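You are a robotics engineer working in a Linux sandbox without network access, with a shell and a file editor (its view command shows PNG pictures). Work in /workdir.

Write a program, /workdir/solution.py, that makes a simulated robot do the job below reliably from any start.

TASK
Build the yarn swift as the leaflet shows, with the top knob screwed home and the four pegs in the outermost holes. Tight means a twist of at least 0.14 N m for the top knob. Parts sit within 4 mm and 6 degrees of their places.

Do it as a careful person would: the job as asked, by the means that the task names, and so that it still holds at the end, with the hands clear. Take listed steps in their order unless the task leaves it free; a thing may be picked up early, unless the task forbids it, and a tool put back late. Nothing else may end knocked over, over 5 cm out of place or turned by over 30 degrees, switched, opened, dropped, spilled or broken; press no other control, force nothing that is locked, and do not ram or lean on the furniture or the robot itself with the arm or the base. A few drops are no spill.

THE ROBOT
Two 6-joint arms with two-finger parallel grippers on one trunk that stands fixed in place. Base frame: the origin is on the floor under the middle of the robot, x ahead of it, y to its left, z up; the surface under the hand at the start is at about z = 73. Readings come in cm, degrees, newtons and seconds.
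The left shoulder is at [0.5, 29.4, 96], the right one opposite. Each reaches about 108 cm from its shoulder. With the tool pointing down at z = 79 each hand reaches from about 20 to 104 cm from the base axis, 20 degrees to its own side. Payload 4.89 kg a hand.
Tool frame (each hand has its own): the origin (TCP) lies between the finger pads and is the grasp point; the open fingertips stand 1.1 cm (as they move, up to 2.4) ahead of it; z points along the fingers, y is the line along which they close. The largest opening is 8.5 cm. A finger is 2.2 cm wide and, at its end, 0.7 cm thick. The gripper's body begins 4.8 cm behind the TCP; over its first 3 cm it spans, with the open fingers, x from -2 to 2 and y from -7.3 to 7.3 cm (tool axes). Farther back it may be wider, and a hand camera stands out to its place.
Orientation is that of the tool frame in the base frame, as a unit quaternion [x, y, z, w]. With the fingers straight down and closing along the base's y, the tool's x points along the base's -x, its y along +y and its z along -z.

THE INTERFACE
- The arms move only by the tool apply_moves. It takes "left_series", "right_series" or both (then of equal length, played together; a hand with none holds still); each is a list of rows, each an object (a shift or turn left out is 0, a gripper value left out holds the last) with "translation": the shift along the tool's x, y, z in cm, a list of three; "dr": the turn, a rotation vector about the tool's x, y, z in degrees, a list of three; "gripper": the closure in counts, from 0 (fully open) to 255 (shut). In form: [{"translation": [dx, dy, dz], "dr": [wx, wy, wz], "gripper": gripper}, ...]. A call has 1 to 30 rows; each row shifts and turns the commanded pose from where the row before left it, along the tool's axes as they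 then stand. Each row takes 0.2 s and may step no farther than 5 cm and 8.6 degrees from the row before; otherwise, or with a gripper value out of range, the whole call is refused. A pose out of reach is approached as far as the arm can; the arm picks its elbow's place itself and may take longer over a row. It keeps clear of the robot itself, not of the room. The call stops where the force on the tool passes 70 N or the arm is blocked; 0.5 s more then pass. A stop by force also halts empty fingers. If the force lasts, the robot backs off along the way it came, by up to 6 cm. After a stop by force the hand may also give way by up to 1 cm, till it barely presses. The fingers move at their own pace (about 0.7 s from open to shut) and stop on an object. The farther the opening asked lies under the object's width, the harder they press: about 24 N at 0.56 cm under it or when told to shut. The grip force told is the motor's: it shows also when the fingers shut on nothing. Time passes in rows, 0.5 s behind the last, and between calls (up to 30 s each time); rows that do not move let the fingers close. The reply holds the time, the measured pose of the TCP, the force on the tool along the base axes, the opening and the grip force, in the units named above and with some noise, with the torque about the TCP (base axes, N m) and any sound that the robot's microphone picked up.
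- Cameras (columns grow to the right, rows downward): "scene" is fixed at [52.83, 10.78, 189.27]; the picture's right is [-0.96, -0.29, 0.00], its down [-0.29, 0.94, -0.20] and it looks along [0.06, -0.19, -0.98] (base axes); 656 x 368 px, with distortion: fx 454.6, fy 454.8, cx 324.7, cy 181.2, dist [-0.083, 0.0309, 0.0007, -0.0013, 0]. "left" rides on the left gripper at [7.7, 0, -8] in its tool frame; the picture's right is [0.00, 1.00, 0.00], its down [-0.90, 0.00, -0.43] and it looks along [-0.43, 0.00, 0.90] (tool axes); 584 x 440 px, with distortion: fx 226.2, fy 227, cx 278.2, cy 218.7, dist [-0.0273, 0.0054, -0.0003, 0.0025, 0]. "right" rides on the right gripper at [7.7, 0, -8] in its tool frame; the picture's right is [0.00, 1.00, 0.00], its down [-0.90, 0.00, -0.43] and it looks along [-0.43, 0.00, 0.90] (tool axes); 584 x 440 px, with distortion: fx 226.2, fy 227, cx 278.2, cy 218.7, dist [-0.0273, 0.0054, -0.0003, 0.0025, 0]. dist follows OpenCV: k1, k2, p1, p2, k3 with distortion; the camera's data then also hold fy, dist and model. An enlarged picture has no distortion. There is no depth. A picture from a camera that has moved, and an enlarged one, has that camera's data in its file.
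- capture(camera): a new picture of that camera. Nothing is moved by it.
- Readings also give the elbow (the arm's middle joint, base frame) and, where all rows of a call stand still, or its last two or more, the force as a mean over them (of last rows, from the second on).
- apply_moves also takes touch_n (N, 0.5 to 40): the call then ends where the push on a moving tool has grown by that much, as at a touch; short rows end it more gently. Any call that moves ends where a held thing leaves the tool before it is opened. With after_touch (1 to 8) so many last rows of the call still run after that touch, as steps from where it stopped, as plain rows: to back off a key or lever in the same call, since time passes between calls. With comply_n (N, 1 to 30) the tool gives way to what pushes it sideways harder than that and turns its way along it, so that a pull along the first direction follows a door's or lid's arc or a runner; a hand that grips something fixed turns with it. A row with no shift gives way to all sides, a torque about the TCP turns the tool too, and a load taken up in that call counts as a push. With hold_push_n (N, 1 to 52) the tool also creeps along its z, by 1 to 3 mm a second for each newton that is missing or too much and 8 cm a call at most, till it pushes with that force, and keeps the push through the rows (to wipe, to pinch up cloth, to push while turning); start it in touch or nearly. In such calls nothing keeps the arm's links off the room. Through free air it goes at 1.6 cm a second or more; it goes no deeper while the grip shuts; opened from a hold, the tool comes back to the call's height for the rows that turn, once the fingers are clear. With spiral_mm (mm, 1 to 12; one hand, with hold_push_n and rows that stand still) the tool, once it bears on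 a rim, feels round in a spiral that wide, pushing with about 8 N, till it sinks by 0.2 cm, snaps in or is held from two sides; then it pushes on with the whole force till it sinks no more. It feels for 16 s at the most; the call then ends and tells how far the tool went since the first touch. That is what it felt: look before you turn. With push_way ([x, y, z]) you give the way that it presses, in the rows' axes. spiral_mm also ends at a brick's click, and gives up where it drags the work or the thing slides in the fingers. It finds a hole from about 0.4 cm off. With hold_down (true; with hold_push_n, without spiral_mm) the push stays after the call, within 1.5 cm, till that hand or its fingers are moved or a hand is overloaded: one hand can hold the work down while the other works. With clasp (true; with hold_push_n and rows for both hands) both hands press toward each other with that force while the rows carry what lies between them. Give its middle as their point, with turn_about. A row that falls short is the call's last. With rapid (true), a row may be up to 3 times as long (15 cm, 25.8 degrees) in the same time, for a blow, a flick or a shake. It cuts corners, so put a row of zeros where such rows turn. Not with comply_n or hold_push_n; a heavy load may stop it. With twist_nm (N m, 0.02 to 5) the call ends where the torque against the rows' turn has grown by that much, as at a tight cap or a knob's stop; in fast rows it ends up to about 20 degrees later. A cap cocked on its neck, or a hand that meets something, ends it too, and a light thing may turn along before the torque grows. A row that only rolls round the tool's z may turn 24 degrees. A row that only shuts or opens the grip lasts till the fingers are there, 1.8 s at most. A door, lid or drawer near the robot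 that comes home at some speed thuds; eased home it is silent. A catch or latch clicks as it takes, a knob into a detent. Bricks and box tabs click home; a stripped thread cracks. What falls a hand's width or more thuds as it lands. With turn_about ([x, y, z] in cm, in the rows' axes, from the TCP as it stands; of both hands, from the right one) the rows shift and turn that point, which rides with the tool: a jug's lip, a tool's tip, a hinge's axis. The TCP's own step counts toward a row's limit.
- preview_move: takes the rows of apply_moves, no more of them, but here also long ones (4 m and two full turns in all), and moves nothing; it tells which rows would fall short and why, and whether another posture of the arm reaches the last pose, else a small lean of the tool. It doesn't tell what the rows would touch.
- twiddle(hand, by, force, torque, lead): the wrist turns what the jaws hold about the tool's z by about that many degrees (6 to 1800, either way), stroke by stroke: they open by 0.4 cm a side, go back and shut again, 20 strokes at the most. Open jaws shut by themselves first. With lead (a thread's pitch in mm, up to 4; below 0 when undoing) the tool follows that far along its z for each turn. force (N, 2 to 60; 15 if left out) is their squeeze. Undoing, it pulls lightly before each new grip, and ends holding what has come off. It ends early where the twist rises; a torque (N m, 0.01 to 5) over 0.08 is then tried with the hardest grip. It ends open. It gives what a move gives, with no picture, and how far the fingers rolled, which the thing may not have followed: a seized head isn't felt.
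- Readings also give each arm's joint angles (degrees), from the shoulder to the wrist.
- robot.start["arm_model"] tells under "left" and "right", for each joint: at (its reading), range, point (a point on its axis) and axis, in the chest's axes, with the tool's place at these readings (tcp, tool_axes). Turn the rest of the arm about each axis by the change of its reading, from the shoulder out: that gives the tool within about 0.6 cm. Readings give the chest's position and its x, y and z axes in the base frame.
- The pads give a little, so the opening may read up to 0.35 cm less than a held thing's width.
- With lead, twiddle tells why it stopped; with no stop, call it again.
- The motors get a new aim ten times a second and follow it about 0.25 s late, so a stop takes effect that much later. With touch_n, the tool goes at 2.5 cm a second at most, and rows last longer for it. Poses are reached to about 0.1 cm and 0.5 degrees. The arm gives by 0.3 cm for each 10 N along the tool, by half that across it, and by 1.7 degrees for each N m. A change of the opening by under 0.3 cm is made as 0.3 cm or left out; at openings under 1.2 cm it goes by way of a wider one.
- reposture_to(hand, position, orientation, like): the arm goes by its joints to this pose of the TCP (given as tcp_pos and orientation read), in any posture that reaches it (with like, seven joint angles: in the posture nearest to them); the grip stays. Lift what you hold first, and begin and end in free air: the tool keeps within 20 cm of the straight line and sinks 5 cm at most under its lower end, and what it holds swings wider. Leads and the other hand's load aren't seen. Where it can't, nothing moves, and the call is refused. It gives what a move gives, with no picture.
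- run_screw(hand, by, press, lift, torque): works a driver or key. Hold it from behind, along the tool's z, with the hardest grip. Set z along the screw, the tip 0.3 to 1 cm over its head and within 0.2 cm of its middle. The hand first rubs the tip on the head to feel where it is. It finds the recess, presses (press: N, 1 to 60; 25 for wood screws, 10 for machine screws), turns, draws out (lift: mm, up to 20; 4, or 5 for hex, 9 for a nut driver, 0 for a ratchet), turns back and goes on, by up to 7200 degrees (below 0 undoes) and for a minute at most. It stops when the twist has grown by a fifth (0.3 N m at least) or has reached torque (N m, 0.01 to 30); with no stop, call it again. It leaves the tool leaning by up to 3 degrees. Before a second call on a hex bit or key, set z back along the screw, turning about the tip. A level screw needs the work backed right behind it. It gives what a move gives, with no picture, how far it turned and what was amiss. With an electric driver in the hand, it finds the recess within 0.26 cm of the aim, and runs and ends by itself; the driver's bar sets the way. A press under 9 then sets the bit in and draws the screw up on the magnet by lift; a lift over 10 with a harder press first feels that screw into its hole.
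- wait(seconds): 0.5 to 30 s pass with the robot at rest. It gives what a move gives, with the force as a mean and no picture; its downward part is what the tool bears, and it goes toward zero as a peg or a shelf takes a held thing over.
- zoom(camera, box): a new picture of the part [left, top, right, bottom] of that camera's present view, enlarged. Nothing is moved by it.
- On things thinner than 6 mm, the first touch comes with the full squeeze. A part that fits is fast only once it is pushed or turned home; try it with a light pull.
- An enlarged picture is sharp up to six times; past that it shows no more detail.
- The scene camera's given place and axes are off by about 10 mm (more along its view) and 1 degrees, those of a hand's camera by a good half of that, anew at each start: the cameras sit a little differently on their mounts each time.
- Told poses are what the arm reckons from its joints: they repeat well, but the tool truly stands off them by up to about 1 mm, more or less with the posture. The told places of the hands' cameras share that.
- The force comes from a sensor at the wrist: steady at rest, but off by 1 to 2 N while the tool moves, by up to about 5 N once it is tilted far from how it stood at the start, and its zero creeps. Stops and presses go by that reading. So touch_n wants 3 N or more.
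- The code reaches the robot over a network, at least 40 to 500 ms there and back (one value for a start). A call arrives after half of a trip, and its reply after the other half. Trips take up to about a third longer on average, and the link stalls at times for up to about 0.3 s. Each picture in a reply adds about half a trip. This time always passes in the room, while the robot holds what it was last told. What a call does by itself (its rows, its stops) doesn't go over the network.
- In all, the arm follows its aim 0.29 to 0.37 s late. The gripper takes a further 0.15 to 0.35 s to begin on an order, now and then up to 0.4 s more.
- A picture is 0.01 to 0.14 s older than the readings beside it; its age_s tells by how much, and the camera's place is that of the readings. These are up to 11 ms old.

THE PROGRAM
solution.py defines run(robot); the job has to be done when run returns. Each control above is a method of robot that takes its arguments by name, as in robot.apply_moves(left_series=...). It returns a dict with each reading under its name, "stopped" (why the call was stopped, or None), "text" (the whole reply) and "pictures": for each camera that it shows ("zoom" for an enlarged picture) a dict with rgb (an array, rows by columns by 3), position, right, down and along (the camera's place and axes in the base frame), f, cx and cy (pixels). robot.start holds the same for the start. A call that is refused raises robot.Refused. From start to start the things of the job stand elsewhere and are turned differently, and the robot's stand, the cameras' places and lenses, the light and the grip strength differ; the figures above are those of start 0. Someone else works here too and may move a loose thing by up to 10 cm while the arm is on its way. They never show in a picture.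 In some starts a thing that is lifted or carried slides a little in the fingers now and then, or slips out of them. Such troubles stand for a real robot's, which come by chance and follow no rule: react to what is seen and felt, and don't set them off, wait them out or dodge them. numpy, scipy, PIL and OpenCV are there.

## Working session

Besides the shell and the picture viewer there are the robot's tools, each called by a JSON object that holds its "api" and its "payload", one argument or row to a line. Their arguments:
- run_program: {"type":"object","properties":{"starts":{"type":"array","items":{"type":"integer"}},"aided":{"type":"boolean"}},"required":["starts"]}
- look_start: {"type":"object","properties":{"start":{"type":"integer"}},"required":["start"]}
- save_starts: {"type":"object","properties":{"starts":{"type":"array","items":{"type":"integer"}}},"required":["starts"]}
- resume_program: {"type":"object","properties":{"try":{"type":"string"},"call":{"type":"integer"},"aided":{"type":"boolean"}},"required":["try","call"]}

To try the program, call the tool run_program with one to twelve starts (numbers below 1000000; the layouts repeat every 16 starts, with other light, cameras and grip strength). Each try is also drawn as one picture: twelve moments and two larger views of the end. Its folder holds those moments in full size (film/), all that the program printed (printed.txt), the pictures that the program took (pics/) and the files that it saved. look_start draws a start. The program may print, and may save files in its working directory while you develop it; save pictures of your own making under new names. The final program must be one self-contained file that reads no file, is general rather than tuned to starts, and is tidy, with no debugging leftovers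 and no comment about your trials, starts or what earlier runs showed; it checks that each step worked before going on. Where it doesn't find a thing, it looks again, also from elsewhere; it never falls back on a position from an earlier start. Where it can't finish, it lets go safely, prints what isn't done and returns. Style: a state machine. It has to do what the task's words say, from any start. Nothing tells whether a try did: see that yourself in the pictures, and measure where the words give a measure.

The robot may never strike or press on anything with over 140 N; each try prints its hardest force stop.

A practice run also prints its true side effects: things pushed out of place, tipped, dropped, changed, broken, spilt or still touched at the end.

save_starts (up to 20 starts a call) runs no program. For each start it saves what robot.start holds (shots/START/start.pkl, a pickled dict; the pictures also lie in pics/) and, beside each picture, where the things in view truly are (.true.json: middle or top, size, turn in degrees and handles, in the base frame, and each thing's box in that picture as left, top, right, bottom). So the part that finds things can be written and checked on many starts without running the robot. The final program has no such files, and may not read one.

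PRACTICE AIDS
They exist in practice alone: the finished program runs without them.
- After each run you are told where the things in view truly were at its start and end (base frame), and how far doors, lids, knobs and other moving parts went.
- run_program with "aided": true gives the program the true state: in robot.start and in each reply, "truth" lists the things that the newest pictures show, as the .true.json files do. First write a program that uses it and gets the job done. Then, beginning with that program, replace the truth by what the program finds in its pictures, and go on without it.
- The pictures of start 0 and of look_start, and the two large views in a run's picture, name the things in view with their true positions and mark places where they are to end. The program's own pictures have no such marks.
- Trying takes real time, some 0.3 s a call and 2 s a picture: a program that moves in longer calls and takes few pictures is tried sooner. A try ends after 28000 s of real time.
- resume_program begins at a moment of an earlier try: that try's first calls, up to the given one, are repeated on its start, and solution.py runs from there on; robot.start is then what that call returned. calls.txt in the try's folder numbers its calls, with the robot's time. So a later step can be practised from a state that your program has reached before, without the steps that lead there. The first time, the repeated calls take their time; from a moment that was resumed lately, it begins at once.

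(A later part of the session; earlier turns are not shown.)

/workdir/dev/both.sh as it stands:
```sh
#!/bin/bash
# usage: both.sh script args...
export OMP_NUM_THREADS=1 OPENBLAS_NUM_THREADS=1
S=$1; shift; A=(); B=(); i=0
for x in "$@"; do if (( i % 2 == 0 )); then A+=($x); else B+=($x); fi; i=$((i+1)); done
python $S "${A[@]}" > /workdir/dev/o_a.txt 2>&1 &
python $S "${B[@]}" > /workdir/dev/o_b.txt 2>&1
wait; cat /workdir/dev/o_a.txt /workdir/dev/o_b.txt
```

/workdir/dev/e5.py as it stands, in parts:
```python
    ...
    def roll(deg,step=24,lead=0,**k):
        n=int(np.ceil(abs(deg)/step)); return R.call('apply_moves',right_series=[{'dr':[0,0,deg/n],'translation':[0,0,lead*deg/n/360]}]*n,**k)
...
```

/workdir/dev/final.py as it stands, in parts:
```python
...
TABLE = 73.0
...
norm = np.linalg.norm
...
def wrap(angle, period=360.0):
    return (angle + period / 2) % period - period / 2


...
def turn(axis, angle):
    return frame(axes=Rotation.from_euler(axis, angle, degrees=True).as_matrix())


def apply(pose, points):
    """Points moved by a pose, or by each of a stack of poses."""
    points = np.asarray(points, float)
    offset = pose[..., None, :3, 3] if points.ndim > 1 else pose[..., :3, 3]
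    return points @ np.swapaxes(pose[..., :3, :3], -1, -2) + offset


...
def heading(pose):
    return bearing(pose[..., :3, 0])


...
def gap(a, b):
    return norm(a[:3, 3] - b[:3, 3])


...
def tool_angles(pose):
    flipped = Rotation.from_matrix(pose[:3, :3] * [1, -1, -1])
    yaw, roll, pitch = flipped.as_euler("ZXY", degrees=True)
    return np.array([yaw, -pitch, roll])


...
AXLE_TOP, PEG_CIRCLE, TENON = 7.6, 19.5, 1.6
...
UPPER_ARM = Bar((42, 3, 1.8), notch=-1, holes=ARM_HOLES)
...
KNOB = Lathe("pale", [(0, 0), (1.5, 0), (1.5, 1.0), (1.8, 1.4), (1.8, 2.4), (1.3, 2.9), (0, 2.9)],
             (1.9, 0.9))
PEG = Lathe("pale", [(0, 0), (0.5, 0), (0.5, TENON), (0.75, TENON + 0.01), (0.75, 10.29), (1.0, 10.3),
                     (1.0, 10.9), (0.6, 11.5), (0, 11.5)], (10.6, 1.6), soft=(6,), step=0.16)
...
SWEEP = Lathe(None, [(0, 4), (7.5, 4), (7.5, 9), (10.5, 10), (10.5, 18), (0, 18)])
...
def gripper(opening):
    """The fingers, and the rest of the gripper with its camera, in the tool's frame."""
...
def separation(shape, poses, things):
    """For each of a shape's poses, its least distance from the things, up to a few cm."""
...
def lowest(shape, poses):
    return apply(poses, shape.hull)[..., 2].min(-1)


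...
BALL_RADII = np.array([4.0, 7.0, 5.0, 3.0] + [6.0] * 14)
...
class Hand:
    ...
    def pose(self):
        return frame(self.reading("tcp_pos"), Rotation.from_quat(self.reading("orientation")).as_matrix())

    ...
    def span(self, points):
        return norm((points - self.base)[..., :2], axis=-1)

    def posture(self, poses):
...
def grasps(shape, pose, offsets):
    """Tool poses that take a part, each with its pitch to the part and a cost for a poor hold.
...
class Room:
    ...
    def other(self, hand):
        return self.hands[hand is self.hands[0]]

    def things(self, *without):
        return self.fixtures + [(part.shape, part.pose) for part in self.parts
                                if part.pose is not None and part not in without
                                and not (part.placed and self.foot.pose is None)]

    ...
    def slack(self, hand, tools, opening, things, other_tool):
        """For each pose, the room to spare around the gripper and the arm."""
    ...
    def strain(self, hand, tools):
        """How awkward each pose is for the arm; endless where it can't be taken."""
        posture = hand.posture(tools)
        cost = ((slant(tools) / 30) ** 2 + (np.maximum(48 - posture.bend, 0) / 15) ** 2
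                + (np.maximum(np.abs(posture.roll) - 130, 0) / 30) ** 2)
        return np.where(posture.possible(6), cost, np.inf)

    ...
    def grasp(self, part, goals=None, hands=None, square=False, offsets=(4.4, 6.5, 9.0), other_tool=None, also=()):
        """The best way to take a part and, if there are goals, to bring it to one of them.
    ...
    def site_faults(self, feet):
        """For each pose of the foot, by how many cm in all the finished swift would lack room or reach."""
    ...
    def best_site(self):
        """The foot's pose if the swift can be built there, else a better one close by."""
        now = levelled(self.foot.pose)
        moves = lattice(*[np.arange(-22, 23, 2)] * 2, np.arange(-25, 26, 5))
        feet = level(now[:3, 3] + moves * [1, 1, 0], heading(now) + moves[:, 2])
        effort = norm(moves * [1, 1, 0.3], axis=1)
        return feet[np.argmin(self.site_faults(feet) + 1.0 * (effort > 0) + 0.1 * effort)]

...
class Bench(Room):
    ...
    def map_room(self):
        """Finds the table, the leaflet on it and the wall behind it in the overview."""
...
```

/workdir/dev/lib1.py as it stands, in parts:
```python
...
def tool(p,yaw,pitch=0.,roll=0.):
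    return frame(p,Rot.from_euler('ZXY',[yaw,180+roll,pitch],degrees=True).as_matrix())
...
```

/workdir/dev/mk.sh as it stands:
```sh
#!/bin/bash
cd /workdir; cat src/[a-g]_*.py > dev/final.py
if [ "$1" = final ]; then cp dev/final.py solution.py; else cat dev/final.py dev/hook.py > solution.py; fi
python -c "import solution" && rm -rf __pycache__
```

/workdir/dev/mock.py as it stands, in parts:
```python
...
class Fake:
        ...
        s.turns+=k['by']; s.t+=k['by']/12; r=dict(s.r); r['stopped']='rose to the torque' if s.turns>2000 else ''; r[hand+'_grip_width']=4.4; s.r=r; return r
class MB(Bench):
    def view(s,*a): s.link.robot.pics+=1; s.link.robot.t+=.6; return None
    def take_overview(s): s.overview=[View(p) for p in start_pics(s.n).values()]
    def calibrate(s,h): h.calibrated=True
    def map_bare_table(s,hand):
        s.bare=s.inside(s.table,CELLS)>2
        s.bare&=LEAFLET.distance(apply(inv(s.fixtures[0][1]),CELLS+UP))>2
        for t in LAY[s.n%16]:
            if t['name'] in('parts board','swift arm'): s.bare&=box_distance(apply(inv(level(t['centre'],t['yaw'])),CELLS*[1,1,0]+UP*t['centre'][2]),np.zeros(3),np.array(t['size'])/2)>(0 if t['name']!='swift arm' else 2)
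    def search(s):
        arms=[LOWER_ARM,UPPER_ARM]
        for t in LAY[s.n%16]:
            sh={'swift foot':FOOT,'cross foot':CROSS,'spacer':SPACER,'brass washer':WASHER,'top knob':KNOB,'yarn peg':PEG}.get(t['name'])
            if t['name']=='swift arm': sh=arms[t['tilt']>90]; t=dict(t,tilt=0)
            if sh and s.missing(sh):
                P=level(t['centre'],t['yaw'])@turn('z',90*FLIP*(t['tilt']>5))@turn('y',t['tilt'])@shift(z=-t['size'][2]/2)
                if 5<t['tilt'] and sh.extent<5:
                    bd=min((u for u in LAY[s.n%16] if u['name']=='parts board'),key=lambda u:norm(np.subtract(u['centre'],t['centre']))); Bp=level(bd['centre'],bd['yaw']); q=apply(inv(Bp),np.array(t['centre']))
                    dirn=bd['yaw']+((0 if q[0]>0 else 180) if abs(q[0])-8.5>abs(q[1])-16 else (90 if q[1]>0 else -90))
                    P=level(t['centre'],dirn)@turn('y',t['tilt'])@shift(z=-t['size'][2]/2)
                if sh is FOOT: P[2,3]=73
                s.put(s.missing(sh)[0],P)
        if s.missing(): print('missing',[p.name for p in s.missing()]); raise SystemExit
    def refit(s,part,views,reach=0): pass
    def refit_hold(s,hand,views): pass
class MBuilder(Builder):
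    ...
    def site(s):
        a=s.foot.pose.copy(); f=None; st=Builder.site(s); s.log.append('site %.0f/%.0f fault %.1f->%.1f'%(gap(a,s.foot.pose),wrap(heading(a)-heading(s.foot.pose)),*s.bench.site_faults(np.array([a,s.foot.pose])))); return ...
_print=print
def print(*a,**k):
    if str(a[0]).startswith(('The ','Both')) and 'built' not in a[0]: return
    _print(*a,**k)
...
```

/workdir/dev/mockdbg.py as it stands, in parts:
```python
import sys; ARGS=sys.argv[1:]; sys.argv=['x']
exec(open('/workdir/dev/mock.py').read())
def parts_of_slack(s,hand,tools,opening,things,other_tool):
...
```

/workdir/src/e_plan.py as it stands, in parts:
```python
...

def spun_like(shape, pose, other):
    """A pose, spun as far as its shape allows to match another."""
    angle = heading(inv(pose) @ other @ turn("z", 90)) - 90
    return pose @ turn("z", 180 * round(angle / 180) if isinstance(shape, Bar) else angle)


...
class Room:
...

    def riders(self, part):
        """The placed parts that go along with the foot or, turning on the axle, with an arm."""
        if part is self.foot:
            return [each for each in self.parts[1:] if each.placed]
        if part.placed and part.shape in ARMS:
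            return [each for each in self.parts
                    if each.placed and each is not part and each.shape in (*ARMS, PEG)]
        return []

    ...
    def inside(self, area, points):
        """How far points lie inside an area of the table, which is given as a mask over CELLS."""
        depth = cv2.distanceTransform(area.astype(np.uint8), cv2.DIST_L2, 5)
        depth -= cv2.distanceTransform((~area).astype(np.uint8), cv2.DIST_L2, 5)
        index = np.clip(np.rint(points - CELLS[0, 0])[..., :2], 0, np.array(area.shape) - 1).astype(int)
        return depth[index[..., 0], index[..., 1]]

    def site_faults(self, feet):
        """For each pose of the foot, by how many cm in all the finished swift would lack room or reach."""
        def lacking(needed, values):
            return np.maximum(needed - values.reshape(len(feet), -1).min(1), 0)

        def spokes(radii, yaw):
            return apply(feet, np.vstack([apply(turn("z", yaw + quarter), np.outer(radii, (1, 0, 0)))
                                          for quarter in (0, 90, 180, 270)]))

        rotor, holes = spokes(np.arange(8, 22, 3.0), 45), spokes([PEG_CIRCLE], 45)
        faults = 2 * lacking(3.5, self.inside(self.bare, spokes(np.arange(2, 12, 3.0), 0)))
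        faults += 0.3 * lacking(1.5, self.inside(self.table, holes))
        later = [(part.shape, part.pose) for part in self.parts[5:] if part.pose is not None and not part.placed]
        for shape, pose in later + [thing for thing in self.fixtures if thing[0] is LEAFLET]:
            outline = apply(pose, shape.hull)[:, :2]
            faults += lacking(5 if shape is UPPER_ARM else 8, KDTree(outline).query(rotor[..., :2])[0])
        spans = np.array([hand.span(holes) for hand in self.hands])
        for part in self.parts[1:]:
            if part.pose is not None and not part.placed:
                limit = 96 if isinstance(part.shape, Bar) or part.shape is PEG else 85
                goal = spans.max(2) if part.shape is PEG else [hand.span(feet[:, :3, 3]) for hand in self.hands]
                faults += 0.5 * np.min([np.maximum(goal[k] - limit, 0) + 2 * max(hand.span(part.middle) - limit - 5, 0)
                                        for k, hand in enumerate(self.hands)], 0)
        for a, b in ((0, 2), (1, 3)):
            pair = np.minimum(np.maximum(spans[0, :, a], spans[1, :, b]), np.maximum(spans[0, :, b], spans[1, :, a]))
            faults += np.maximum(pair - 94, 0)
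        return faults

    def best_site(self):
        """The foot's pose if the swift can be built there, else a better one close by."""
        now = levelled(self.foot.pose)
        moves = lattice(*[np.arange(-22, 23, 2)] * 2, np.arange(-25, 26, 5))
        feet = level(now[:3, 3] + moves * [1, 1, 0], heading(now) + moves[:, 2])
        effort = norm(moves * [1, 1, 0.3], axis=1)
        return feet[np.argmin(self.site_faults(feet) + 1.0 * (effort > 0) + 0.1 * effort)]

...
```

```bash
cd /workdir && cat > dev/t16.py <<'EOF'
import sys
args=sys.argv[1:]; sys.argv=sys.argv[:1]
exec(open('/workdir/dev/mock.py').read())
for n in map(int,args):
    r=Fake(n); B=MBuilder(r); B.bench=b=MB(r); b.n=n; B.foot=B.part=b.foot; r.b=b; B.log=[]
    b.take_overview(); b.map_room(); b.search(); b.map_bare_table(None)
    s=b.best_site()
    print(n,'move %.0f/%.0f'%(gap(s,b.foot.pose),wrap(heading(s)-heading(b.foot.pose))),'fault %.1f'%b.site_faults(s[None])[0],'spans',[round(float(h.span(s[:3,3]))) for h in b.hands],'foot',b.foot.pose[:2,3].round(),'site',s[:2,3].round(),round(heading(s)))
EOF
dev/both.sh dev/t16.py 0 1 2 3 4 5 6 7 8 9 10 11 12 13 14 15
```

```text
0 move 3/-10 fault 0.0 spans [78, 79] foot [74. -1.] site [72.  1.] -110
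2 move 4/-15 fault 0.0 spans [69, 90] foot [76. 18.] site [72. 20.] 140
4 move 2/-5 fault 0.0 spans [72, 68] foot [62. -5.] site [62. -3.] 42
6 move 9/-20 fault 0.0 spans [69, 81] foot [72.  2.] site [68. 10.] 46
8 move 8/10 fault 0.0 spans [74, 78] foot [75. -2.] site [69.  4.] -142
10 move 2/-20 fault 0.0 spans [69, 65] foot [58. -5.] site [58. -3.] 72
12 move 3/0 fault 0.0 spans [69, 79] foot [68.  7.] site [66.  9.] 103
14 move 0/0 fault 0.0 spans [78, 76] foot [70. -1.] site [70. -1.] -48
1 move 6/0 fault 0.0 spans [69, 85] foot [73. 18.] site [69. 14.] -14
3 move 3/-10 fault 0.0 spans [67, 85] foot [70. 14.] site [68. 16.] -44
5 move 7/20 fault 0.0 spans [64, 75] foot [67.  5.] site [61.  9.] -48
7 move 0/5 fault 0.0 spans [82, 74] foot [72. -7.] site [72. -7.] -52
9 move 4/0 fault 0.0 spans [61, 68] foot [59.  5.] site [55.  5.] 66
11 move 14/25 fault 0.0 spans [77, 79] foot [ 64. -10.] site [72.  2.] 26
13 move 4/15 fault 0.0 spans [40, 101] foot [49. 51.] site [45. 51.] -126
15 move 0/0 fault 0.0 spans [76, 67] foot [63. -8.] site [63. -8.] 146
```

```bash
cd /workdir && python - <<'EOF'
p='src/e_plan.py'; s=open(p).read()
a=s.index("    def site_faults(self"); b=s.index("    def best_site")
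s=s[:a]+'''    def room_faults(self, feet):
        """For each pose of the foot, by how many cm in all the finished swift would lack room."""
        def lacking(needed, values):
            return np.maximum(needed - values.min(1), 0)

        faults = 2 * lacking(3.5, self.inside(self.bare, spokes(feet, np.arange(2, 12, 3), 0)))
        faults += 0.3 * lacking(1.5, self.inside(self.table, spokes(feet, [PEG_CIRCLE], 45)))
        arms = spokes(feet, np.arange(8, 22, 3), 45)[..., :2]
        later = [(part.shape, part.pose) for part in self.loose() if part.shape in (UPPER_ARM, KNOB, PEG)]
        for shape, pose in later + self.fixtures[:1]:
            outline = KDTree(apply(pose, shape.hull)[:, :2])
            faults += lacking(5 if shape is UPPER_ARM else 8, outline.query(arms)[0])
        return faults

    def reach_faults(self, feet):
        """For each pose of the foot, by how many cm in all the hands would fall short of the work."""
        def beyond(limit, spans):
            return np.maximum(spans - limit, 0)

        holes = np.array([hand.span(spokes(feet, [PEG_CIRCLE], 45)) for hand in self.hands])
        axle = np.array([hand.span(feet[:, :3, 3]) for hand in self.hands])
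        faults = 0.2 * beyond(92, axle.max(0))
        for part in self.loose():
            limit = 96 if isinstance(part.shape, Bar) or part.shape is PEG else 85
            fetch = np.array([[hand.span(part.middle)] for hand in self.hands])
            bring = holes.max(2) if part.shape is PEG else axle
            faults += (0.5 * beyond(limit, bring) + beyond(limit + 5, fetch)).min(0)
        pairs = np.maximum(holes[0], np.roll(holes[1], 2, axis=1))
        return faults + beyond(94, np.minimum(pairs[:, :2], pairs[:, 2:])).sum(1)

'''+s[b:]
s=s.replace("""        return feet[np.argmin(self.site_faults(feet) + 1.0 * (effort > 0) + 0.1 * effort)]""","""        faults = self.room_faults(feet) + self.reach_faults(feet)
        return feet[np.argmin(faults + 1.0 * (effort > 0) + 0.1 * effort)]""")
s=s.replace('''    def riders(self, part):''','''    def loose(self):
        return [part for part in self.parts[1:] if part.pose is not None and not part.placed]

    def riders(self, part):''')
s=s.replace('''def spun_like(shape''','''def spokes(poses, radii, yaw):
    """For each pose, points at the radii along four spokes that begin at yaw."""
    return apply(poses, np.vstack(apply(turn("z", yaw + np.arange(0, 360, 90)), np.outer(radii, (1, 0, 0)))))


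def spun_like(shape''')
open(p,'w').write(s)
for p in ('dev/mock.py','dev/t16.py'):
    s=open(p).read()
    s=s.replace("class MB(Bench):\n","class MB(Bench):\n    def site_faults(s,f): return s.room_faults(f)+s.reach_faults(f)\n")
    open(p,'w').write(s)
EOF
dev/both.sh dev/t16.py 0 1 2 3 4 5 6 7 8 9 10 11 12 13 14 15;  python dev/mock.py 13 | sed -E 's/(peg|cro|spa|was|low|upp|kno):([LR]\*?) p-?[0-9]+ s([0-9]+)/\1\2\3/g'
```

```text
0 move 3/-10 fault 0.0 spans [78, 79] foot [74. -1.] site [72.  1.] -110
2 move 4/-15 fault 0.0 spans [69, 90] foot [76. 18.] site [72. 20.] 140
4 move 2/-5 fault 0.0 spans [72, 68] foot [62. -5.] site [62. -3.] 42
6 move 9/-20 fault 0.0 spans [69, 81] foot [72.  2.] site [68. 10.] 46
8 move 8/10 fault 0.0 spans [74, 78] foot [75. -2.] site [69.  4.] -142
10 move 2/-20 fault 0.0 spans [69, 65] foot [58. -5.] site [58. -3.] 72
12 move 3/0 fault 0.0 spans [69, 79] foot [68.  7.] site [66.  9.] 103
14 move 0/0 fault 0.0 spans [78, 76] foot [70. -1.] site [70. -1.] -48
1 move 6/0 fault 0.0 spans [69, 85] foot [73. 18.] site [69. 14.] -14
3 move 3/-10 fault 0.0 spans [67, 85] foot [70. 14.] site [68. 16.] -44
5 move 7/20 fault 0.0 spans [64, 75] foot [67.  5.] site [61.  9.] -48
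7 move 0/5 fault 0.0 spans [82, 74] foot [72. -7.] site [72. -7.] -52
9 move 4/0 fault 0.0 spans [61, 68] foot [59.  5.] site [55.  5.] 66
11 move 14/25 fault 0.0 spans [77, 79] foot [ 64. -10.] site [72.  2.] 26
13 move 10/-15 fault 0.1 spans [37, 93] foot [49. 51.] site [43. 43.] -156
15 move 0/0 fault 0.0 spans [76, 67] foot [63. -8.] site [63. -8.] 146
== 13
The yarn swift is built.
   site 10/15 fault 10.6->0.1; croL0; spaL21; wasL9; lowL0; uppL0; knoL21; TIGHT l 0.3/inf; pegL0; pegL0; pegL0; pegL9
   sim 1152s calls 326 pics 198 cpu 17s
```

```bash
cd /workdir && cat > dev/t17.py <<'EOF'
import sys
args=sys.argv[1:]; sys.argv=sys.argv[:1]
exec(open('/workdir/dev/mock.py').read())
for n in map(int,args):
    r=Fake(n); B=MBuilder(r); B.bench=b=MB(r); b.n=n; B.foot=B.part=b.foot; r.b=b; B.log=[]
    b.take_overview(); b.map_room(); b.search(); b.map_bare_table(None)
    b.foot.pose=b.best_site(); b.foot.placed=True
    for p in b.parts[1:7]: p.pose=p.base.pose@p.seat; p.placed=True
    knob=b.parts[6]
    for hand in b.hands:
        g=b.grasp(knob,hands=[hand],square=True); print(hand.side,g.cost, g.hand and tool_angles(g.tool))
        if not g.hand: continue
        h=b.other(hand)
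        for bar in b.parts[:2]:
            tools,p,c=grasps(bar.shape,bar.pose,(9.5,11)); st=b.strain(h,tools); things=b.things(bar)+[(SWEEP,knob.pose)]
            for k in np.flatnonzero(st<np.inf):
                t=tools[k:k+1]; f,body=gripper(4.9)
                balls=h.posture(t).balls; others=hand.posture(g.tool[None]).balls[0]
                between=norm(balls[:,:,None]-others,axis=-1)-BALL_RADII[:,None]-BALL_RADII
                print(bar.name,t[0,:2,3].round(),p[k],'st %.1f'%st[k],'fing %.1f body %.1f low %.1f betw %.1f'%(separation(f,t,things)[0],separation(body,t,things)[0],lowest(body,t)[0]-TABLE,between.min()),np.unravel_index(between.argmin(),between.shape)[1:], 'slack %.1f'%b.slack(h,t,4.9,things,g.tool)[0])
EOF
python dev/t17.py 13 | sed 's/np.int64//g' | awk 'NR<3 || NR%2==0' | head -40
```

```text
left 0.256261635796083 [-150.   -0.   -0.]
foot [51. 46.] -40.0 st 3.1 fing 1.6 body -8.5 low 2.5 betw -9.1 ((2), (1)) slack -10.6
foot [34. 39.] -40.0 st 1.8 fing 2.7 body 1.6 low 2.5 betw -3.1 ((4), (17)) slack -4.6
foot [34. 39.] -20.0 st 0.4 fing 2.2 body -0.9 low 3.8 betw -0.4 ((5), (17)) slack -1.9
foot [34. 39.] 0.0 st 0.0 fing 2.1 body -4.8 low 4.5 betw -5.3 ((2), (3)) slack -6.8
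foot [35. 39.] -10.0 st 1.2 fing 1.8 body -6.7 low 4.2 betw -6.5 ((3), (0)) slack -8.0
foot [34. 39.] 10.0 st 0.2 fing 2.0 body -7.9 low 4.2 betw -5.5 ((3), (1)) slack -8.1
foot [34. 39.] 30.0 st 1.1 fing 2.7 body -3.6 low 3.3 betw -2.3 ((5), (17)) slack -3.8
foot [52. 47.] -40.0 st 4.3 fing 2.4 body -8.2 low 2.5 betw -9.2 ((2), (1)) slack -10.7
foot [32. 38.] -40.0 st 1.8 fing 3.5 body 2.6 low 2.5 betw -4.5 ((4), (17)) slack -6.0
foot [33. 38.] -20.0 st 0.4 fing 3.4 body 0.5 low 3.8 betw -1.4 ((5), (17)) slack -2.9
foot [33. 38.] 0.0 st 0.0 fing 2.7 body -3.3 low 4.5 betw -4.9 ((4), (5)) slack -6.4
foot [33. 39.] -10.0 st 0.7 fing 2.3 body -6.6 low 4.2 betw -5.7 ((3), (0)) slack -7.2
foot [33. 38.] 10.0 st 0.2 fing 3.0 body -6.4 low 4.2 betw -4.2 ((3), (1)) slack -6.6
foot [32. 38.] 30.0 st 1.1 fing 3.6 body -2.1 low 3.3 betw -3.0 ((5), (17)) slack -4.5
cross foot [39. 51.] -40.0 st 2.7 fing 1.6 body -8.5 low 2.5 betw -9.1 ((2), (1)) slack -10.6
cross foot [39. 51.] 30.0 st 3.7 fing 1.5 body -8.1 low 3.3 betw -10.1 ((2), (1)) slack -11.6
cross foot [47. 34.] -40.0 st 1.8 fing 2.7 body 1.6 low 2.5 betw 3.2 ((1), (1)) slack -0.8
cross foot [47. 34.] -20.0 st 0.4 fing 2.2 body -0.9 low 3.8 betw 0.4 ((1), (1)) slack -1.1
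cross foot [47. 34.] 0.0 st 0.0 fing 2.1 body -4.8 low 4.5 betw -2.5 ((2), (1)) slack -5.0
cross foot [47. 34.] -10.0 st 1.2 fing 1.8 body -6.7 low 4.2 betw -6.5 ((3), (0)) slack -8.0
cross foot [47. 34.] 10.0 st 0.1 fing 2.0 body -7.9 low 4.2 betw -5.5 ((3), (1)) slack -8.1
cross foot [47. 34.] 30.0 st 1.0 fing 2.7 body -3.6 low 3.3 betw -1.7 ((3), (1)) slack -3.8
cross foot [39. 52.] -40.0 st 3.5 fing 2.4 body -8.2 low 2.5 betw -9.2 ((2), (1)) slack -10.7
cross foot [48. 32.] -40.0 st 1.8 fing 3.5 body 2.6 low 2.5 betw 4.5 ((1), (1)) slack -0.7
cross foot [48. 32.] -20.0 st 0.4 fing 3.4 body 0.5 low 3.8 betw 1.7 ((1), (1)) slack 0.2
cross foot [47. 33.] 0.0 st 0.0 fing 2.7 body -3.3 low 4.5 betw -1.0 ((2), (1)) slack -4.6
cross foot [47. 33.] -10.0 st 0.6 fing 2.3 body -6.6 low 4.2 betw -5.7 ((3), (0)) slack -7.2
cross foot [48. 33.] 10.0 st 0.1 fing 3.0 body -6.4 low 4.2 betw -4.2 ((3), (1)) slack -6.6
cross foot [48. 32.] 30.0 st 1.0 fing 3.6 body -2.1 low 3.3 betw -0.2 ((3), (1)) slack -2.3
right inf None
```

```bash
cd /workdir && python - <<'EOF'
p='src/e_plan.py'; s=open(p).read()
s=s.replace("        faults = 0.2 * beyond(92, axle.max(0))\n","""        pairs = np.maximum(holes[0], np.roll(holes[1], 2, axis=1))
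        faults = beyond(94, np.minimum(pairs[:, :2], pairs[:, 2:])).sum(1)
""")
s=s.replace("""        pairs = np.maximum(holes[0], np.roll(holes[1], 2, axis=1))
        return faults + beyond(94, np.minimum(pairs[:, :2], pairs[:, 2:])).sum(1)
""","        return faults\n")
open(p,'w').write(s)
EOF
python dev/t16.py 13 11; dev/mk.sh; echo "PAT=4" >> solution.py
```

```text
13 move 4/15 fault 0.0 spans [40, 101] foot [49. 51.] site [45. 51.] -126
11 move 14/25 fault 0.0 spans [77, 79] foot [ 64. -10.] site [72.  2.] 26
```

{"api": "run_program", "payload": {
  "starts": [97,98,99,101,102,103,105,106,107,108,110,111],
  "aided": true
}}

```text
start 97: the program ran to its end; ended at 1486 s after 718 calls; force stops 0; side effects: none; picture: runs/017_start97/film.png
truly, at the start (base frame, cm): swift foot middle [73.2, 18.2, 76.8], turned -14.0 degrees; cross foot middle [69.5, -16.2, 74.9], turned 0.0 degrees; spacer middle [52.9, -18.4, 74.7], turned -20.0 degrees; brass washer middle [67.5, -21.5, 74.9], turned -90.0 degrees; swift arm middle [70.1, 38.3, 75.5], turned 1.0 degrees; swift arm middle [75.0, 46.8, 75.5], turned 0.0 degrees; yarn peg middle [57.0, -27.0, 79.7], turned -90.0 degrees; yarn peg middle [63.0, -27.0, 79.7], turned -90.0 degrees; yarn peg middle [69.0, -27.0, 79.7], turned -90.0 degrees; yarn peg middle [75.0, -27.0, 79.7], turned -90.0 degrees; top knob middle [85.4, -26.7, 75.2], turned 46.0 degrees; parts board middle [75.0, 43.5, 73.8], turned -90.0 degrees; parts board middle [69.5, -22.0, 74.3], turned -90.0 degrees
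truly, at the end (base frame, cm): swift foot middle [69.7, 13.5, 76.8], turned -18.0 degrees; cross foot middle [69.7, 13.5, 74.1], turned -108.0 degrees; spacer middle [69.6, 13.4, 76.3], turned -70.0 degrees; brass washer middle [69.7, 13.4, 77.6], turned -162.0 degrees; swift arm middle [69.6, 13.4, 78.7], turned 27.0 degrees; swift arm middle [69.7, 13.4, 78.7], turned -63.0 degrees; yarn peg middle [87.0, 22.2, 83.7], turned -96.0 degrees; yarn peg middle [52.4, 4.5, 83.7], turned -93.0 degrees; yarn peg middle [68.8, -26.9, 79.8], turned -90.0 degrees; yarn peg middle [78.7, -4.2, 84.1], turned -93.0 degrees; top knob middle [69.7, 13.4, 81.1], turned 49.0 degrees
Setback in site: the foot is not where it was.
Setback in set_aside: the peg in the upper arm can't be put down as it is held.
Setback in set_aside: the peg in the upper arm can't be put down as it is held.
Setback in set_aside: the peg in the upper arm can't be put down as it is held.
Setback in set_aside: the peg in the upper arm can't be put down as it is held.
Not done: peg in the upper arm, peg in the upper arm.
t 1486 calls 719 cpu 85

start 98: the program ran to its end; ended at 1471 s after 768 calls; force stops 0; side effects: none; picture: runs/017_start98/film.png
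truly, at the start (base frame, cm): swift foot middle [75.5, 18.3, 76.8], turned 155.0 degrees; cross foot middle [48.4, -6.0, 74.9], turned -43.0 degrees; spacer middle [36.2, -3.0, 74.9], turned -133.0 degrees; brass washer middle [43.3, -8.6, 74.9], turned -133.0 degrees; swift arm middle [89.9, 30.8, 75.5], turned -62.0 degrees; swift arm middle [95.7, 33.9, 75.5], turned -62.0 degrees; yarn peg middle [31.9, -5.5, 79.7], turned -133.0 degrees; yarn peg middle [36.3, -9.6, 79.7], turned -133.0 degrees; yarn peg middle [40.7, -13.6, 79.7], turned -133.0 degrees; yarn peg middle [45.1, -17.7, 79.7], turned -133.0 degrees; top knob middle [53.1, -26.2, 74.9], turned -156.0 degrees; leaflet middle [83.0, -21.0, 86.3], turned -123.0 degrees; parts board middle [44.4, -10.3, 74.3], turned -133.0 degrees
truly, at the end (base frame, cm): swift foot middle [73.5, 18.5, 76.8], turned 146.0 degrees; cross foot middle [73.5, 18.5, 74.1], turned -125.0 degrees; spacer middle [73.5, 18.4, 76.3], turned -124.0 degrees; brass washer middle [73.5, 18.5, 77.6], turned -103.0 degrees; swift arm middle [73.4, 18.5, 78.7], turned 10.0 degrees; swift arm middle [73.5, 18.5, 78.7], turned -80.0 degrees; yarn peg middle [54.0, 1.0, 73.8], turned -119.0 degrees; yarn peg middle [54.2, 15.1, 83.7], turned -137.0 degrees; yarn peg middle [92.7, 22.0, 83.7], turned -108.0 degrees; yarn peg middle [70.0, 37.9, 84.3], turned -137.0 degrees; top knob middle [73.5, 18.5, 81.1], turned -164.0 degrees
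Setback in place: the peg in the upper arm slipped out of the fingers.
Setback in place: the right hand was stopped in row 21 (right hand): the arm was blocked; the commanded pose is now the measured one.
Setback in place: the right hand was stopped in row 3 (right hand): the arm was blocked (forearm on something outside); the commanded pose is now the measured one.
Setback in place: the right hand was stopped in row 3 (right hand): the arm was blocked (forearm on something outside); the commanded pose is now the measured one.
Not done: peg in the upper arm, peg in the upper arm.
t 1471 calls 769 cpu 105

start 99: the program ran to its end; ended at 1664 s after 784 calls; force stops 0; side effects: none; picture: runs/017_start99/film.png
truly, at the start (base frame, cm): swift foot middle [69.7, 14.3, 76.8], turned -34.0 degrees; cross foot middle [50.1, -6.2, 74.9], turned -45.0 degrees; spacer middle [38.1, -2.6, 74.9], turned -135.0 degrees; brass washer middle [44.9, -8.5, 74.9], turned -135.0 degrees; swift arm middle [87.8, 30.4, 75.0], turned -67.0 degrees; swift arm middle [96.6, 35.7, 75.5], turned -53.0 degrees; yarn peg middle [33.6, -4.9, 79.7], turned -135.0 degrees; yarn peg middle [37.8, -9.1, 79.7], turned -135.0 degrees; yarn peg middle [42.0, -13.4, 79.7], turned -135.0 degrees; yarn peg middle [46.3, -17.7, 79.7], turned -135.0 degrees; top knob middle [52.1, -18.6, 75.2], turned 67.0 degrees; leaflet middle [86.1, -13.1, 86.3], turned -134.0 degrees; parts board middle [46.0, -10.3, 74.3], turned -135.0 degrees
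truly, at the end (base frame, cm): swift foot middle [67.5, 16.2, 76.8], turned -39.0 degrees; cross foot middle [67.5, 16.2, 74.1], turned -129.0 degrees; spacer middle [67.5, 16.2, 76.3], turned -69.0 degrees; brass washer middle [67.6, 16.2, 77.6], turned -143.0 degrees; swift arm middle [67.6, 16.2, 78.7], turned 7.0 degrees; swift arm middle [67.6, 16.2, 78.7], turned -83.0 degrees; yarn peg middle [86.9, 18.4, 83.7], turned -128.0 degrees; yarn peg middle [48.2, 14.0, 83.7], turned -128.0 degrees; yarn peg middle [65.4, 35.6, 83.7], turned -128.0 degrees; yarn peg middle [69.8, -3.1, 83.7], turned -129.0 degrees; top knob middle [67.5, 16.2, 81.1], turned 81.0 degrees
Setback in pick: the cross foot slipped out of the fingers.
The yarn swift is built.
t 1664 calls 785 cpu 84

start 101: the program ran to its end; ended at 1054 s after 460 calls; force stops 0; side effects: none; picture: runs/017_start101/film.png
truly, at the start (base frame, cm): swift foot middle [67.4, 5.3, 76.8], turned -68.0 degrees; cross foot middle [50.5, -5.6, 74.9], turned -51.0 degrees; spacer middle [38.4, 6.2, 74.6], turned -175.0 degrees; brass washer middle [45.2, -7.4, 74.9], turned -141.0 degrees; swift arm middle [88.5, 30.8, 75.5], turned -59.0 degrees; swift arm middle [94.2, 34.3, 75.5], turned -59.0 degrees; yarn peg middle [34.3, -2.7, 79.7], turned -141.0 degrees; yarn peg middle [38.1, -7.4, 79.7], turned -141.0 degrees; yarn peg middle [41.8, -12.0, 79.7], turned -141.0 degrees; yarn peg middle [45.6, -16.7, 79.7], turned -141.0 degrees; top knob middle [49.3, -22.2, 75.2], turned 166.0 degrees; parts board middle [46.0, -9.2, 74.3], turned -141.0 degrees; leaflet middle [87.2, -13.9, 86.3], turned -128.0 degrees
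truly, at the end (base frame, cm): swift foot middle [61.7, 9.0, 76.8], turned -48.0 degrees; cross foot middle [61.7, 8.9, 74.1], turned -138.0 degrees; spacer middle [61.6, 9.0, 76.3], turned -176.0 degrees; brass washer middle [61.7, 9.0, 77.6], turned -145.0 degrees; swift arm middle [61.6, 8.9, 78.7], turned -4.0 degrees; swift arm middle [61.6, 9.0, 78.7], turned -94.0 degrees; yarn peg middle [34.2, -2.7, 79.7], turned -141.0 degrees; yarn peg middle [47.6, 2.4, 74.5], turned -40.0 degrees; yarn peg middle [41.8, -12.0, 79.7], turned -141.0 degrees; yarn peg middle [45.6, -16.6, 79.7], turned -141.0 degrees; top knob middle [61.7, 9.0, 81.1], turned 170.0 degrees
Setback in place: the peg in the lower arm slipped out of the fingers.
Setback in pick: no hand can take the peg in the lower arm.
Setback in pick: no hand can take the peg in the lower arm.
Setback in pick: no hand can take the peg in the lower arm.
Not done: peg in the lower arm, peg in the lower arm, peg in the upper arm, peg in the upper arm.
t 1054 calls 461 cpu 88

start 102: the program ran to its end; ended at 1494 s after 781 calls; force stops 0; side effects: none; picture: runs/017_start102/film.png
truly, at the start (base frame, cm): swift foot middle [71.6, 2.5, 76.8], turned 66.0 degrees; cross foot middle [51.8, -11.1, 74.9], turned -45.0 degrees; spacer middle [39.8, -7.6, 74.9], turned -135.0 degrees; brass washer middle [46.7, -13.4, 74.9], turned -135.0 degrees; swift arm middle [92.2, 28.2, 75.5], turned -52.0 degrees; swift arm middle [97.4, 32.2, 75.5], turned -52.0 degrees; yarn peg middle [35.4, -9.9, 79.7], turned -135.0 degrees; yarn peg middle [39.6, -14.1, 79.7], turned -135.0 degrees; yarn peg middle [43.8, -18.4, 79.7], turned -135.0 degrees; yarn peg middle [48.1, -22.6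, 79.7], turned -135.0 degrees; top knob middle [55.5, -31.8, 74.9], turned 25.0 degrees; leaflet middle [88.8, -16.6, 86.3], turned -129.0 degrees; parts board middle [47.7, -15.2, 74.3], turned -135.0 degrees
truly, at the end (base frame, cm): swift foot middle [65.5, 6.4, 76.8], turned 56.0 degrees; cross foot middle [65.5, 6.4, 74.1], turned -35.0 degrees; spacer middle [65.4, 6.4, 76.3], turned -156.0 degrees; brass washer middle [65.5, 6.4, 77.6], turned -122.0 degrees; swift arm middle [65.4, 6.4, 78.7], turned -80.0 degrees; swift arm middle [65.4, 6.4, 78.7], turned -169.0 degrees; yarn peg middle [84.6, 10.0, 83.7], turned -139.0 degrees; yarn peg middle [69.0, -12.8, 83.8], turned -139.0 degrees; yarn peg middle [62.0, 25.6, 83.7], turned -139.0 degrees; yarn peg middle [46.3, 2.7, 83.7], turned -140.0 degrees; top knob middle [65.5, 6.4, 81.1], turned 25.0 degrees
The yarn swift is built.
t 1494 calls 782 cpu 89

start 103: the program ran to its end; ended at 1191 s after 560 calls; force stops 0; side effects: none; picture: runs/017_start103/film.png
truly, at the start (base frame, cm): swift foot middle [71.7, -7.1, 76.8], turned -57.0 degrees; cross foot middle [46.9, -31.1, 74.9], turned -39.0 degrees; spacer middle [32.0, -25.7, 74.9], turned -35.0 degrees; brass washer middle [42.0, -34.0, 74.9], turned -129.0 degrees; swift arm middle [88.4, 6.0, 75.5], turned -35.0 degrees; swift arm middle [92.2, 11.4, 75.5], turned -35.0 degrees; yarn peg middle [30.4, -31.7, 79.7], turned -129.0 degrees; yarn peg middle [35.0, -35.5, 79.7], turned -129.0 degrees; yarn peg middle [39.7, -39.2, 79.7], turned -129.0 degrees; yarn peg middle [44.4, -43.0, 79.7], turned -129.0 degrees; top knob middle [50.1, -47.8, 75.2], turned -73.0 degrees; parts board middle [43.2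, -35.6, 74.3], turned -129.0 degrees; parts board middle [90.3, 8.7, 73.8], turned -125.0 degrees
truly, at the end (base frame, cm): swift foot middle [70.2, -5.4, 76.8], turned -53.0 degrees; cross foot middle [70.2, -5.5, 74.1], turned 37.0 degrees; spacer middle [70.1, -5.5, 76.3], turned -27.0 degrees; brass washer middle [70.1, -5.5, 77.6], turned -74.0 degrees; swift arm middle [70.2, -5.5, 78.7], turned -7.0 degrees; swift arm middle [70.2, -5.5, 78.7], turned -97.0 degrees; yarn peg middle [30.4, -31.7, 79.7], turned -129.0 degrees; yarn peg middle [47.6, -17.1, 73.9], turned 152.0 degrees; yarn peg middle [39.7, -39.2, 79.7], turned -129.0 degrees; yarn peg middle [44.4, -43.0, 79.7], turned -129.0 degrees; top knob middle [70.2, -5.4, 81.1], turned -72.0 degrees; parts board middle [43.2, -35.6, 74.3], turned -129.0 degrees
Setback in place: the peg in the lower arm slipped out of the fingers.
Setback in place: the peg in the lower arm did not go home.
Setback in place: the peg in the lower arm did not go home.
Setback in place: the peg in the lower arm did not go home.
Not done: peg in the lower arm, peg in the lower arm, peg in the upper arm, peg in the upper arm.
t 1191 calls 561 cpu 89

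start 105: the program ran to its end; ended at 1596 s after 826 calls; force stops 0; side effects: none; picture: runs/017_start105/film.png
truly, at the start (base frame, cm): swift foot middle [58.9, 5.0, 76.8], turned 66.0 degrees; cross foot middle [57.6, -21.0, 74.9], turned -178.0 degrees; spacer middle [39.6, -20.8, 74.9], turned -72.0 degrees; brass washer middle [53.3, -26.7, 74.9], turned -91.0 degrees; swift arm middle [65.9, 39.2, 75.5], turned 10.0 degrees; swift arm middle [64.8, 45.7, 75.5], turned 10.0 degrees; yarn peg middle [42.7, -32.0, 79.7], turned -91.0 degrees; yarn peg middle [48.7, -32.1, 79.7], turned -91.0 degrees; yarn peg middle [54.7, -32.2, 79.7], turned -91.0 degrees; yarn peg middle [60.7, -32.3, 79.7], turned -91.0 degrees; top knob middle [60.5, -27.9, 75.2], turned 168.0 degrees; parts board middle [55.2, -27.2, 74.3], turned -91.0 degrees; leaflet middle [90.8, 6.9, 86.3], turned -86.0 degrees; parts board middle [65.4, 42.4, 73.8], turned -80.0 degrees
truly, at the end (base frame, cm): swift foot middle [53.1, 5.0, 76.8], turned 67.0 degrees; cross foot middle [53.0, 5.0, 74.1], turned 156.0 degrees; spacer middle [53.0, 5.0, 76.3], turned -67.0 degrees; swift arm middle [53.1, 5.0, 78.7], turned -70.0 degrees; swift arm middle [53.1, 4.9, 78.7], turned 20.0 degrees; yarn peg middle [59.8, -13.4, 83.7], turned -85.0 degrees; yarn peg middle [71.5, 11.4, 83.7], turned -101.0 degrees; yarn peg middle [46.6, 23.3, 83.8], turned -86.0 degrees; yarn peg middle [34.8, -1.7, 83.7], turned -85.0 degrees; top knob middle [53.1, 5.0, 81.1], turned 179.0 degrees
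Setback in pick: the knob is not where it was.
The yarn swift is built.
t 1596 calls 827 cpu 97

start 106: the program ran to its end; ended at 4384 s after 1494 calls; force stops 0; side effects: none; picture: runs/017_start106/film.png
truly, at the start (base frame, cm): swift foot middle [58.4, -5.3, 76.8], turned 92.0 degrees; cross foot middle [44.7, -16.7, 74.9], turned -51.0 degrees; spacer middle [34.3, -14.3, 74.9], turned 41.0 degrees; brass washer middle [39.3, -18.5, 74.9], turned -141.0 degrees; swift arm middle [84.5, 17.2, 75.5], turned -31.0 degrees; swift arm middle [89.8, 20.7, 75.5], turned -32.0 degrees; yarn peg middle [28.4, -13.8, 79.7], turned -141.0 degrees; yarn peg middle [32.2, -18.5, 79.7], turned -141.0 degrees; yarn peg middle [35.9, -23.1, 79.7], turned -141.0 degrees; yarn peg middle [39.7, -27.8, 79.7], turned -141.0 degrees; top knob middle [43.4, -24.3, 75.2], turned 143.0 degrees; leaflet middle [81.5, -29.8, 86.3], turned -125.0 degrees; parts board middle [88.1, 17.9, 73.8], turned -122.0 degrees
truly, at the end (base frame, cm): swift foot middle [54.4, -1.3, 76.8], turned 72.0 degrees; cross foot middle [54.3, -1.3, 74.1], turned -19.0 degrees; spacer middle [54.3, -1.3, 76.3], turned 37.0 degrees; brass washer middle [54.3, -1.3, 77.6], turned -129.0 degrees; swift arm middle [54.4, -1.3, 78.7], turned -63.0 degrees; swift arm middle [54.3, -1.3, 78.7], turned 26.0 degrees; yarn peg middle [28.4, -13.8, 79.7], turned -141.0 degrees; yarn peg middle [36.8, -10.1, 84.4], turned -145.0 degrees; yarn peg middle [63.1, -18.8, 83.7], turned -144.0 degrees; yarn peg middle [45.6, 16.1, 83.8], turned -143.0 degrees; top knob middle [54.4, -1.3, 81.1], turned 179.0 degrees
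Setback in pick: the lower arm slipped out of the fingers.
Setback in pick: the knob is not where it was.
Setback in pick: the knob is not where it was.
Setback in search: the peg in the upper arm was not found.
Setback in search: the peg in the upper arm was not found.
Setback in search: the peg in the upper arm was not found.
Setback in search: the peg in the upper arm was not found.
Not done: peg in the upper arm, peg in the upper arm.
t 4384 calls 1495 cpu 1389

start 107: the program ran to its end; ended at 1520 s after 794 calls; force stops 0; side effects: none; picture: runs/017_start107/film.png
truly, at the start (base frame, cm): swift foot middle [63.9, -9.7, 76.8], turned 1.0 degrees; cross foot middle [51.8, -21.4, 74.9], turned 139.0 degrees; spacer middle [51.2, -30.0, 74.9], turned -57.0 degrees; brass washer middle [45.3, -23.4, 74.9], turned -137.0 degrees; swift arm middle [95.0, 17.4, 75.5], turned -62.0 degrees; swift arm middle [100.9, 20.5, 75.5], turned -62.0 degrees; yarn peg middle [34.1, -19.4, 79.7], turned -137.0 degrees; yarn peg middle [38.2, -23.8, 79.7], turned -137.0 degrees; yarn peg middle [42.3, -28.2, 79.7], turned -137.0 degrees; yarn peg middle [46.4, -32.6, 79.7], turned -137.0 degrees; top knob middle [55.2, -36.5, 75.2], turned 89.0 degrees; parts board middle [46.3, -25.2, 74.3], turned -137.0 degrees; leaflet middle [81.5, -32.9, 86.3], turned -130.0 degrees; parts board middle [98.0, 19.0, 73.8], turned -152.0 degrees
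truly, at the end (base frame, cm): swift foot middle [59.8, -5.7, 76.8], turned -19.0 degrees; cross foot middle [59.8, -5.7, 74.1], turned 70.0 degrees; spacer middle [59.8, -5.7, 76.3], turned -63.0 degrees; brass washer middle [59.8, -5.7, 77.6], turned -127.0 degrees; swift arm middle [59.8, -5.7, 78.7], turned 24.0 degrees; swift arm middle [59.7, -5.7, 78.7], turned -65.0 degrees; yarn peg middle [42.1, -13.8, 83.7], turned -143.0 degrees; yarn peg middle [77.5, 2.4, 83.7], turned -140.0 degrees; yarn peg middle [51.7, 12.0, 83.7], turned -139.0 degrees; yarn peg middle [67.9, -23.4, 83.7], turned -145.0 degrees; top knob middle [59.8, -5.7, 81.1], turned 93.0 degrees
The yarn swift is built.
t 1520 calls 795 cpu 87

start 108: the program ran to its end; ended at 1355 s after 555 calls; force stops 0; side effects: swift base is still touched; picture: runs/017_start108/film.png
truly, at the start (base frame, cm): swift foot middle [68.4, 6.8, 76.8], turned 103.0 degrees; cross foot middle [59.2, -17.9, 74.6], turned -41.0 degrees; spacer middle [38.2, 5.0, 74.9], turned 118.0 degrees; brass washer middle [43.1, -8.4, 74.9], turned -139.0 degrees; swift arm middle [88.1, 27.7, 75.5], turned -31.0 degrees; swift arm middle [91.5, 33.4, 75.5], turned -31.0 degrees; yarn peg middle [32.0, -4.2, 79.7], turned -139.0 degrees; yarn peg middle [36.0, -8.7, 79.7], turned -139.0 degrees; yarn peg middle [39.9, -13.2, 79.7], turned -139.0 degrees; yarn peg middle [43.9, -17.7, 79.7], turned -139.0 degrees; top knob middle [50.8, -20.3, 75.2], turned -139.0 degrees; parts board middle [44.0, -10.3, 74.3], turned -139.0 degrees; parts board middle [89.8, 30.5, 73.8], turned -121.0 degrees
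truly, at the end (base frame, cm): swift foot middle [33.9, 57.9, 105.0], turned 146.0 degrees; cross foot middle [33.6, 57.9, 102.3], turned 57.0 degrees; spacer middle [33.8, 57.9, 104.5], turned 160.0 degrees; brass washer middle [43.1, -8.4, 74.9], turned -139.0 degrees; swift arm middle [88.1, 27.7, 75.5], turned -31.0 degrees; swift arm middle [91.5, 33.4, 75.5], turned -31.0 degrees; yarn peg middle [32.0, -4.2, 79.7], turned -139.0 degrees; yarn peg middle [36.0, -8.7, 79.7], turned -139.0 degrees; yarn peg middle [39.9, -13.2, 79.7], turned -139.0 degrees; yarn peg middle [43.9, -17.7, 79.7], turned -139.0 degrees; top knob middle [50.8, -20.3, 75.2], turned -139.0 degrees
Setback in place: the spacer slipped out of the fingers.
Setback in search: the spacer was not found.
Setback in search: the spacer was not found.
Setback in search: the spacer was not found.
Not done: spacer, washer, lower arm, upper arm, knob, peg in the lower arm, peg in the lower arm, peg in the upper arm, peg in the upper arm.
t 1355 calls 556 cpu 233

start 110: the program ran to its end; ended at 2848 s after 940 calls; force stops 0; side effects: none; picture: runs/017_start110/film.png
truly, at the start (base frame, cm): swift foot middle [70.5, -1.0, 76.8], turned -48.0 degrees; cross foot middle [47.8, -11.2, 74.8], turned 124.0 degrees; spacer middle [59.7, -33.8, 74.7], turned 139.0 degrees; brass washer middle [46.7, -20.5, 74.9], turned -135.0 degrees; swift arm middle [92.6, 18.0, 75.5], turned -48.0 degrees; swift arm middle [97.5, 22.4, 75.5], turned -48.0 degrees; yarn peg middle [35.4, -17.0, 79.7], turned -135.0 degrees; yarn peg middle [39.6, -21.2, 79.7], turned -135.0 degrees; yarn peg middle [43.8, -25.5, 79.7], turned -135.0 degrees; yarn peg middle [48.1, -29.7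, 79.7], turned -135.0 degrees; top knob middle [57.7, -24.9, 75.2], turned -54.0 degrees; parts board middle [47.7, -22.3, 74.3], turned -135.0 degrees
truly, at the end (base frame, cm): swift foot middle [70.5, -1.0, 76.8], turned -48.0 degrees; cross foot middle [70.5, -1.0, 74.1], turned 42.0 degrees; spacer middle [70.5, -1.0, 76.3], turned 138.0 degrees; brass washer middle [70.5, -1.0, 77.6], turned -78.0 degrees; swift arm middle [70.5, -1.0, 78.7], turned 178.0 degrees; swift arm middle [70.5, -1.0, 78.7], turned -92.0 degrees; yarn peg middle [35.4, -17.0, 79.7], turned -135.0 degrees; yarn peg middle [39.6, -21.2, 79.7], turned -135.0 degrees; yarn peg middle [43.9, -25.5, 79.7], turned -135.0 degrees; yarn peg middle [90.2, -1.7, 84.9], turned -108.0 degrees; top knob middle [70.5, -1.0, 81.1], turned -47.0 degrees
Setback in pick: the peg in the lower arm is not where it was.
Setback in search: the peg in the lower arm was not found.
Setback in search: the peg in the lower arm was not found.
Setback in search: the peg in the lower arm was not found.
Not done: peg in the lower arm, peg in the lower arm, peg in the upper arm, peg in the upper arm.
t 2848 calls 941 cpu 837

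start 111: the program ran to its end; ended at 1528 s after 753 calls; force stops 0; side effects: none; picture: runs/017_start111/film.png
truly, at the start (base frame, cm): swift foot middle [63.3, -7.8, 76.8], turned 146.0 degrees; cross foot middle [51.2, -28.1, 74.9], turned -49.0 degrees; spacer middle [33.8, -23.3, 74.9], turned 54.0 degrees; brass washer middle [44.0, -31.4, 74.9], turned -134.0 degrees; swift arm middle [100.7, 16.1, 73.9], turned -57.0 degrees; swift arm middle [92.8, 17.9, 75.5], turned -57.0 degrees; yarn peg middle [32.6, -28.0, 79.7], turned -134.0 degrees; yarn peg middle [36.9, -32.2, 79.7], turned -134.0 degrees; yarn peg middle [41.2, -36.4, 79.7], turned -134.0 degrees; yarn peg middle [45.5, -40.6, 79.7], turned -134.0 degrees; top knob middle [48.1, -36.6, 75.2], turned 117.0 degrees; parts board middle [45.0, -33.1, 74.3], turned -134.0 degrees; leaflet middle [89.5, -33.6, 86.3], turned -140.0 degrees
truly, at the end (base frame, cm): swift foot middle [63.3, -7.9, 76.8], turned 145.0 degrees; cross foot middle [63.3, -7.9, 74.1], turned 55.0 degrees; spacer middle [63.3, -7.9, 76.3], turned 51.0 degrees; brass washer middle [63.3, -7.9, 77.6], turned -138.0 degrees; swift arm middle [63.2, -7.9, 78.7], turned 10.0 degrees; swift arm middle [63.2, -7.9, 78.7], turned -80.0 degrees; yarn peg middle [44.1, -11.3, 83.7], turned -140.0 degrees; yarn peg middle [82.4, -4.5, 83.7], turned -139.0 degrees; yarn peg middle [59.8, 11.3, 83.7], turned -139.0 degrees; yarn peg middle [66.6, -27.1, 83.7], turned -140.0 degrees; top knob middle [63.3, -7.9, 81.1], turned 118.0 degrees; parts board middle [45.0, -33.1, 74.3], turned -134.0 degrees
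The yarn swift is built.
t 1528 calls 754 cpu 88
```

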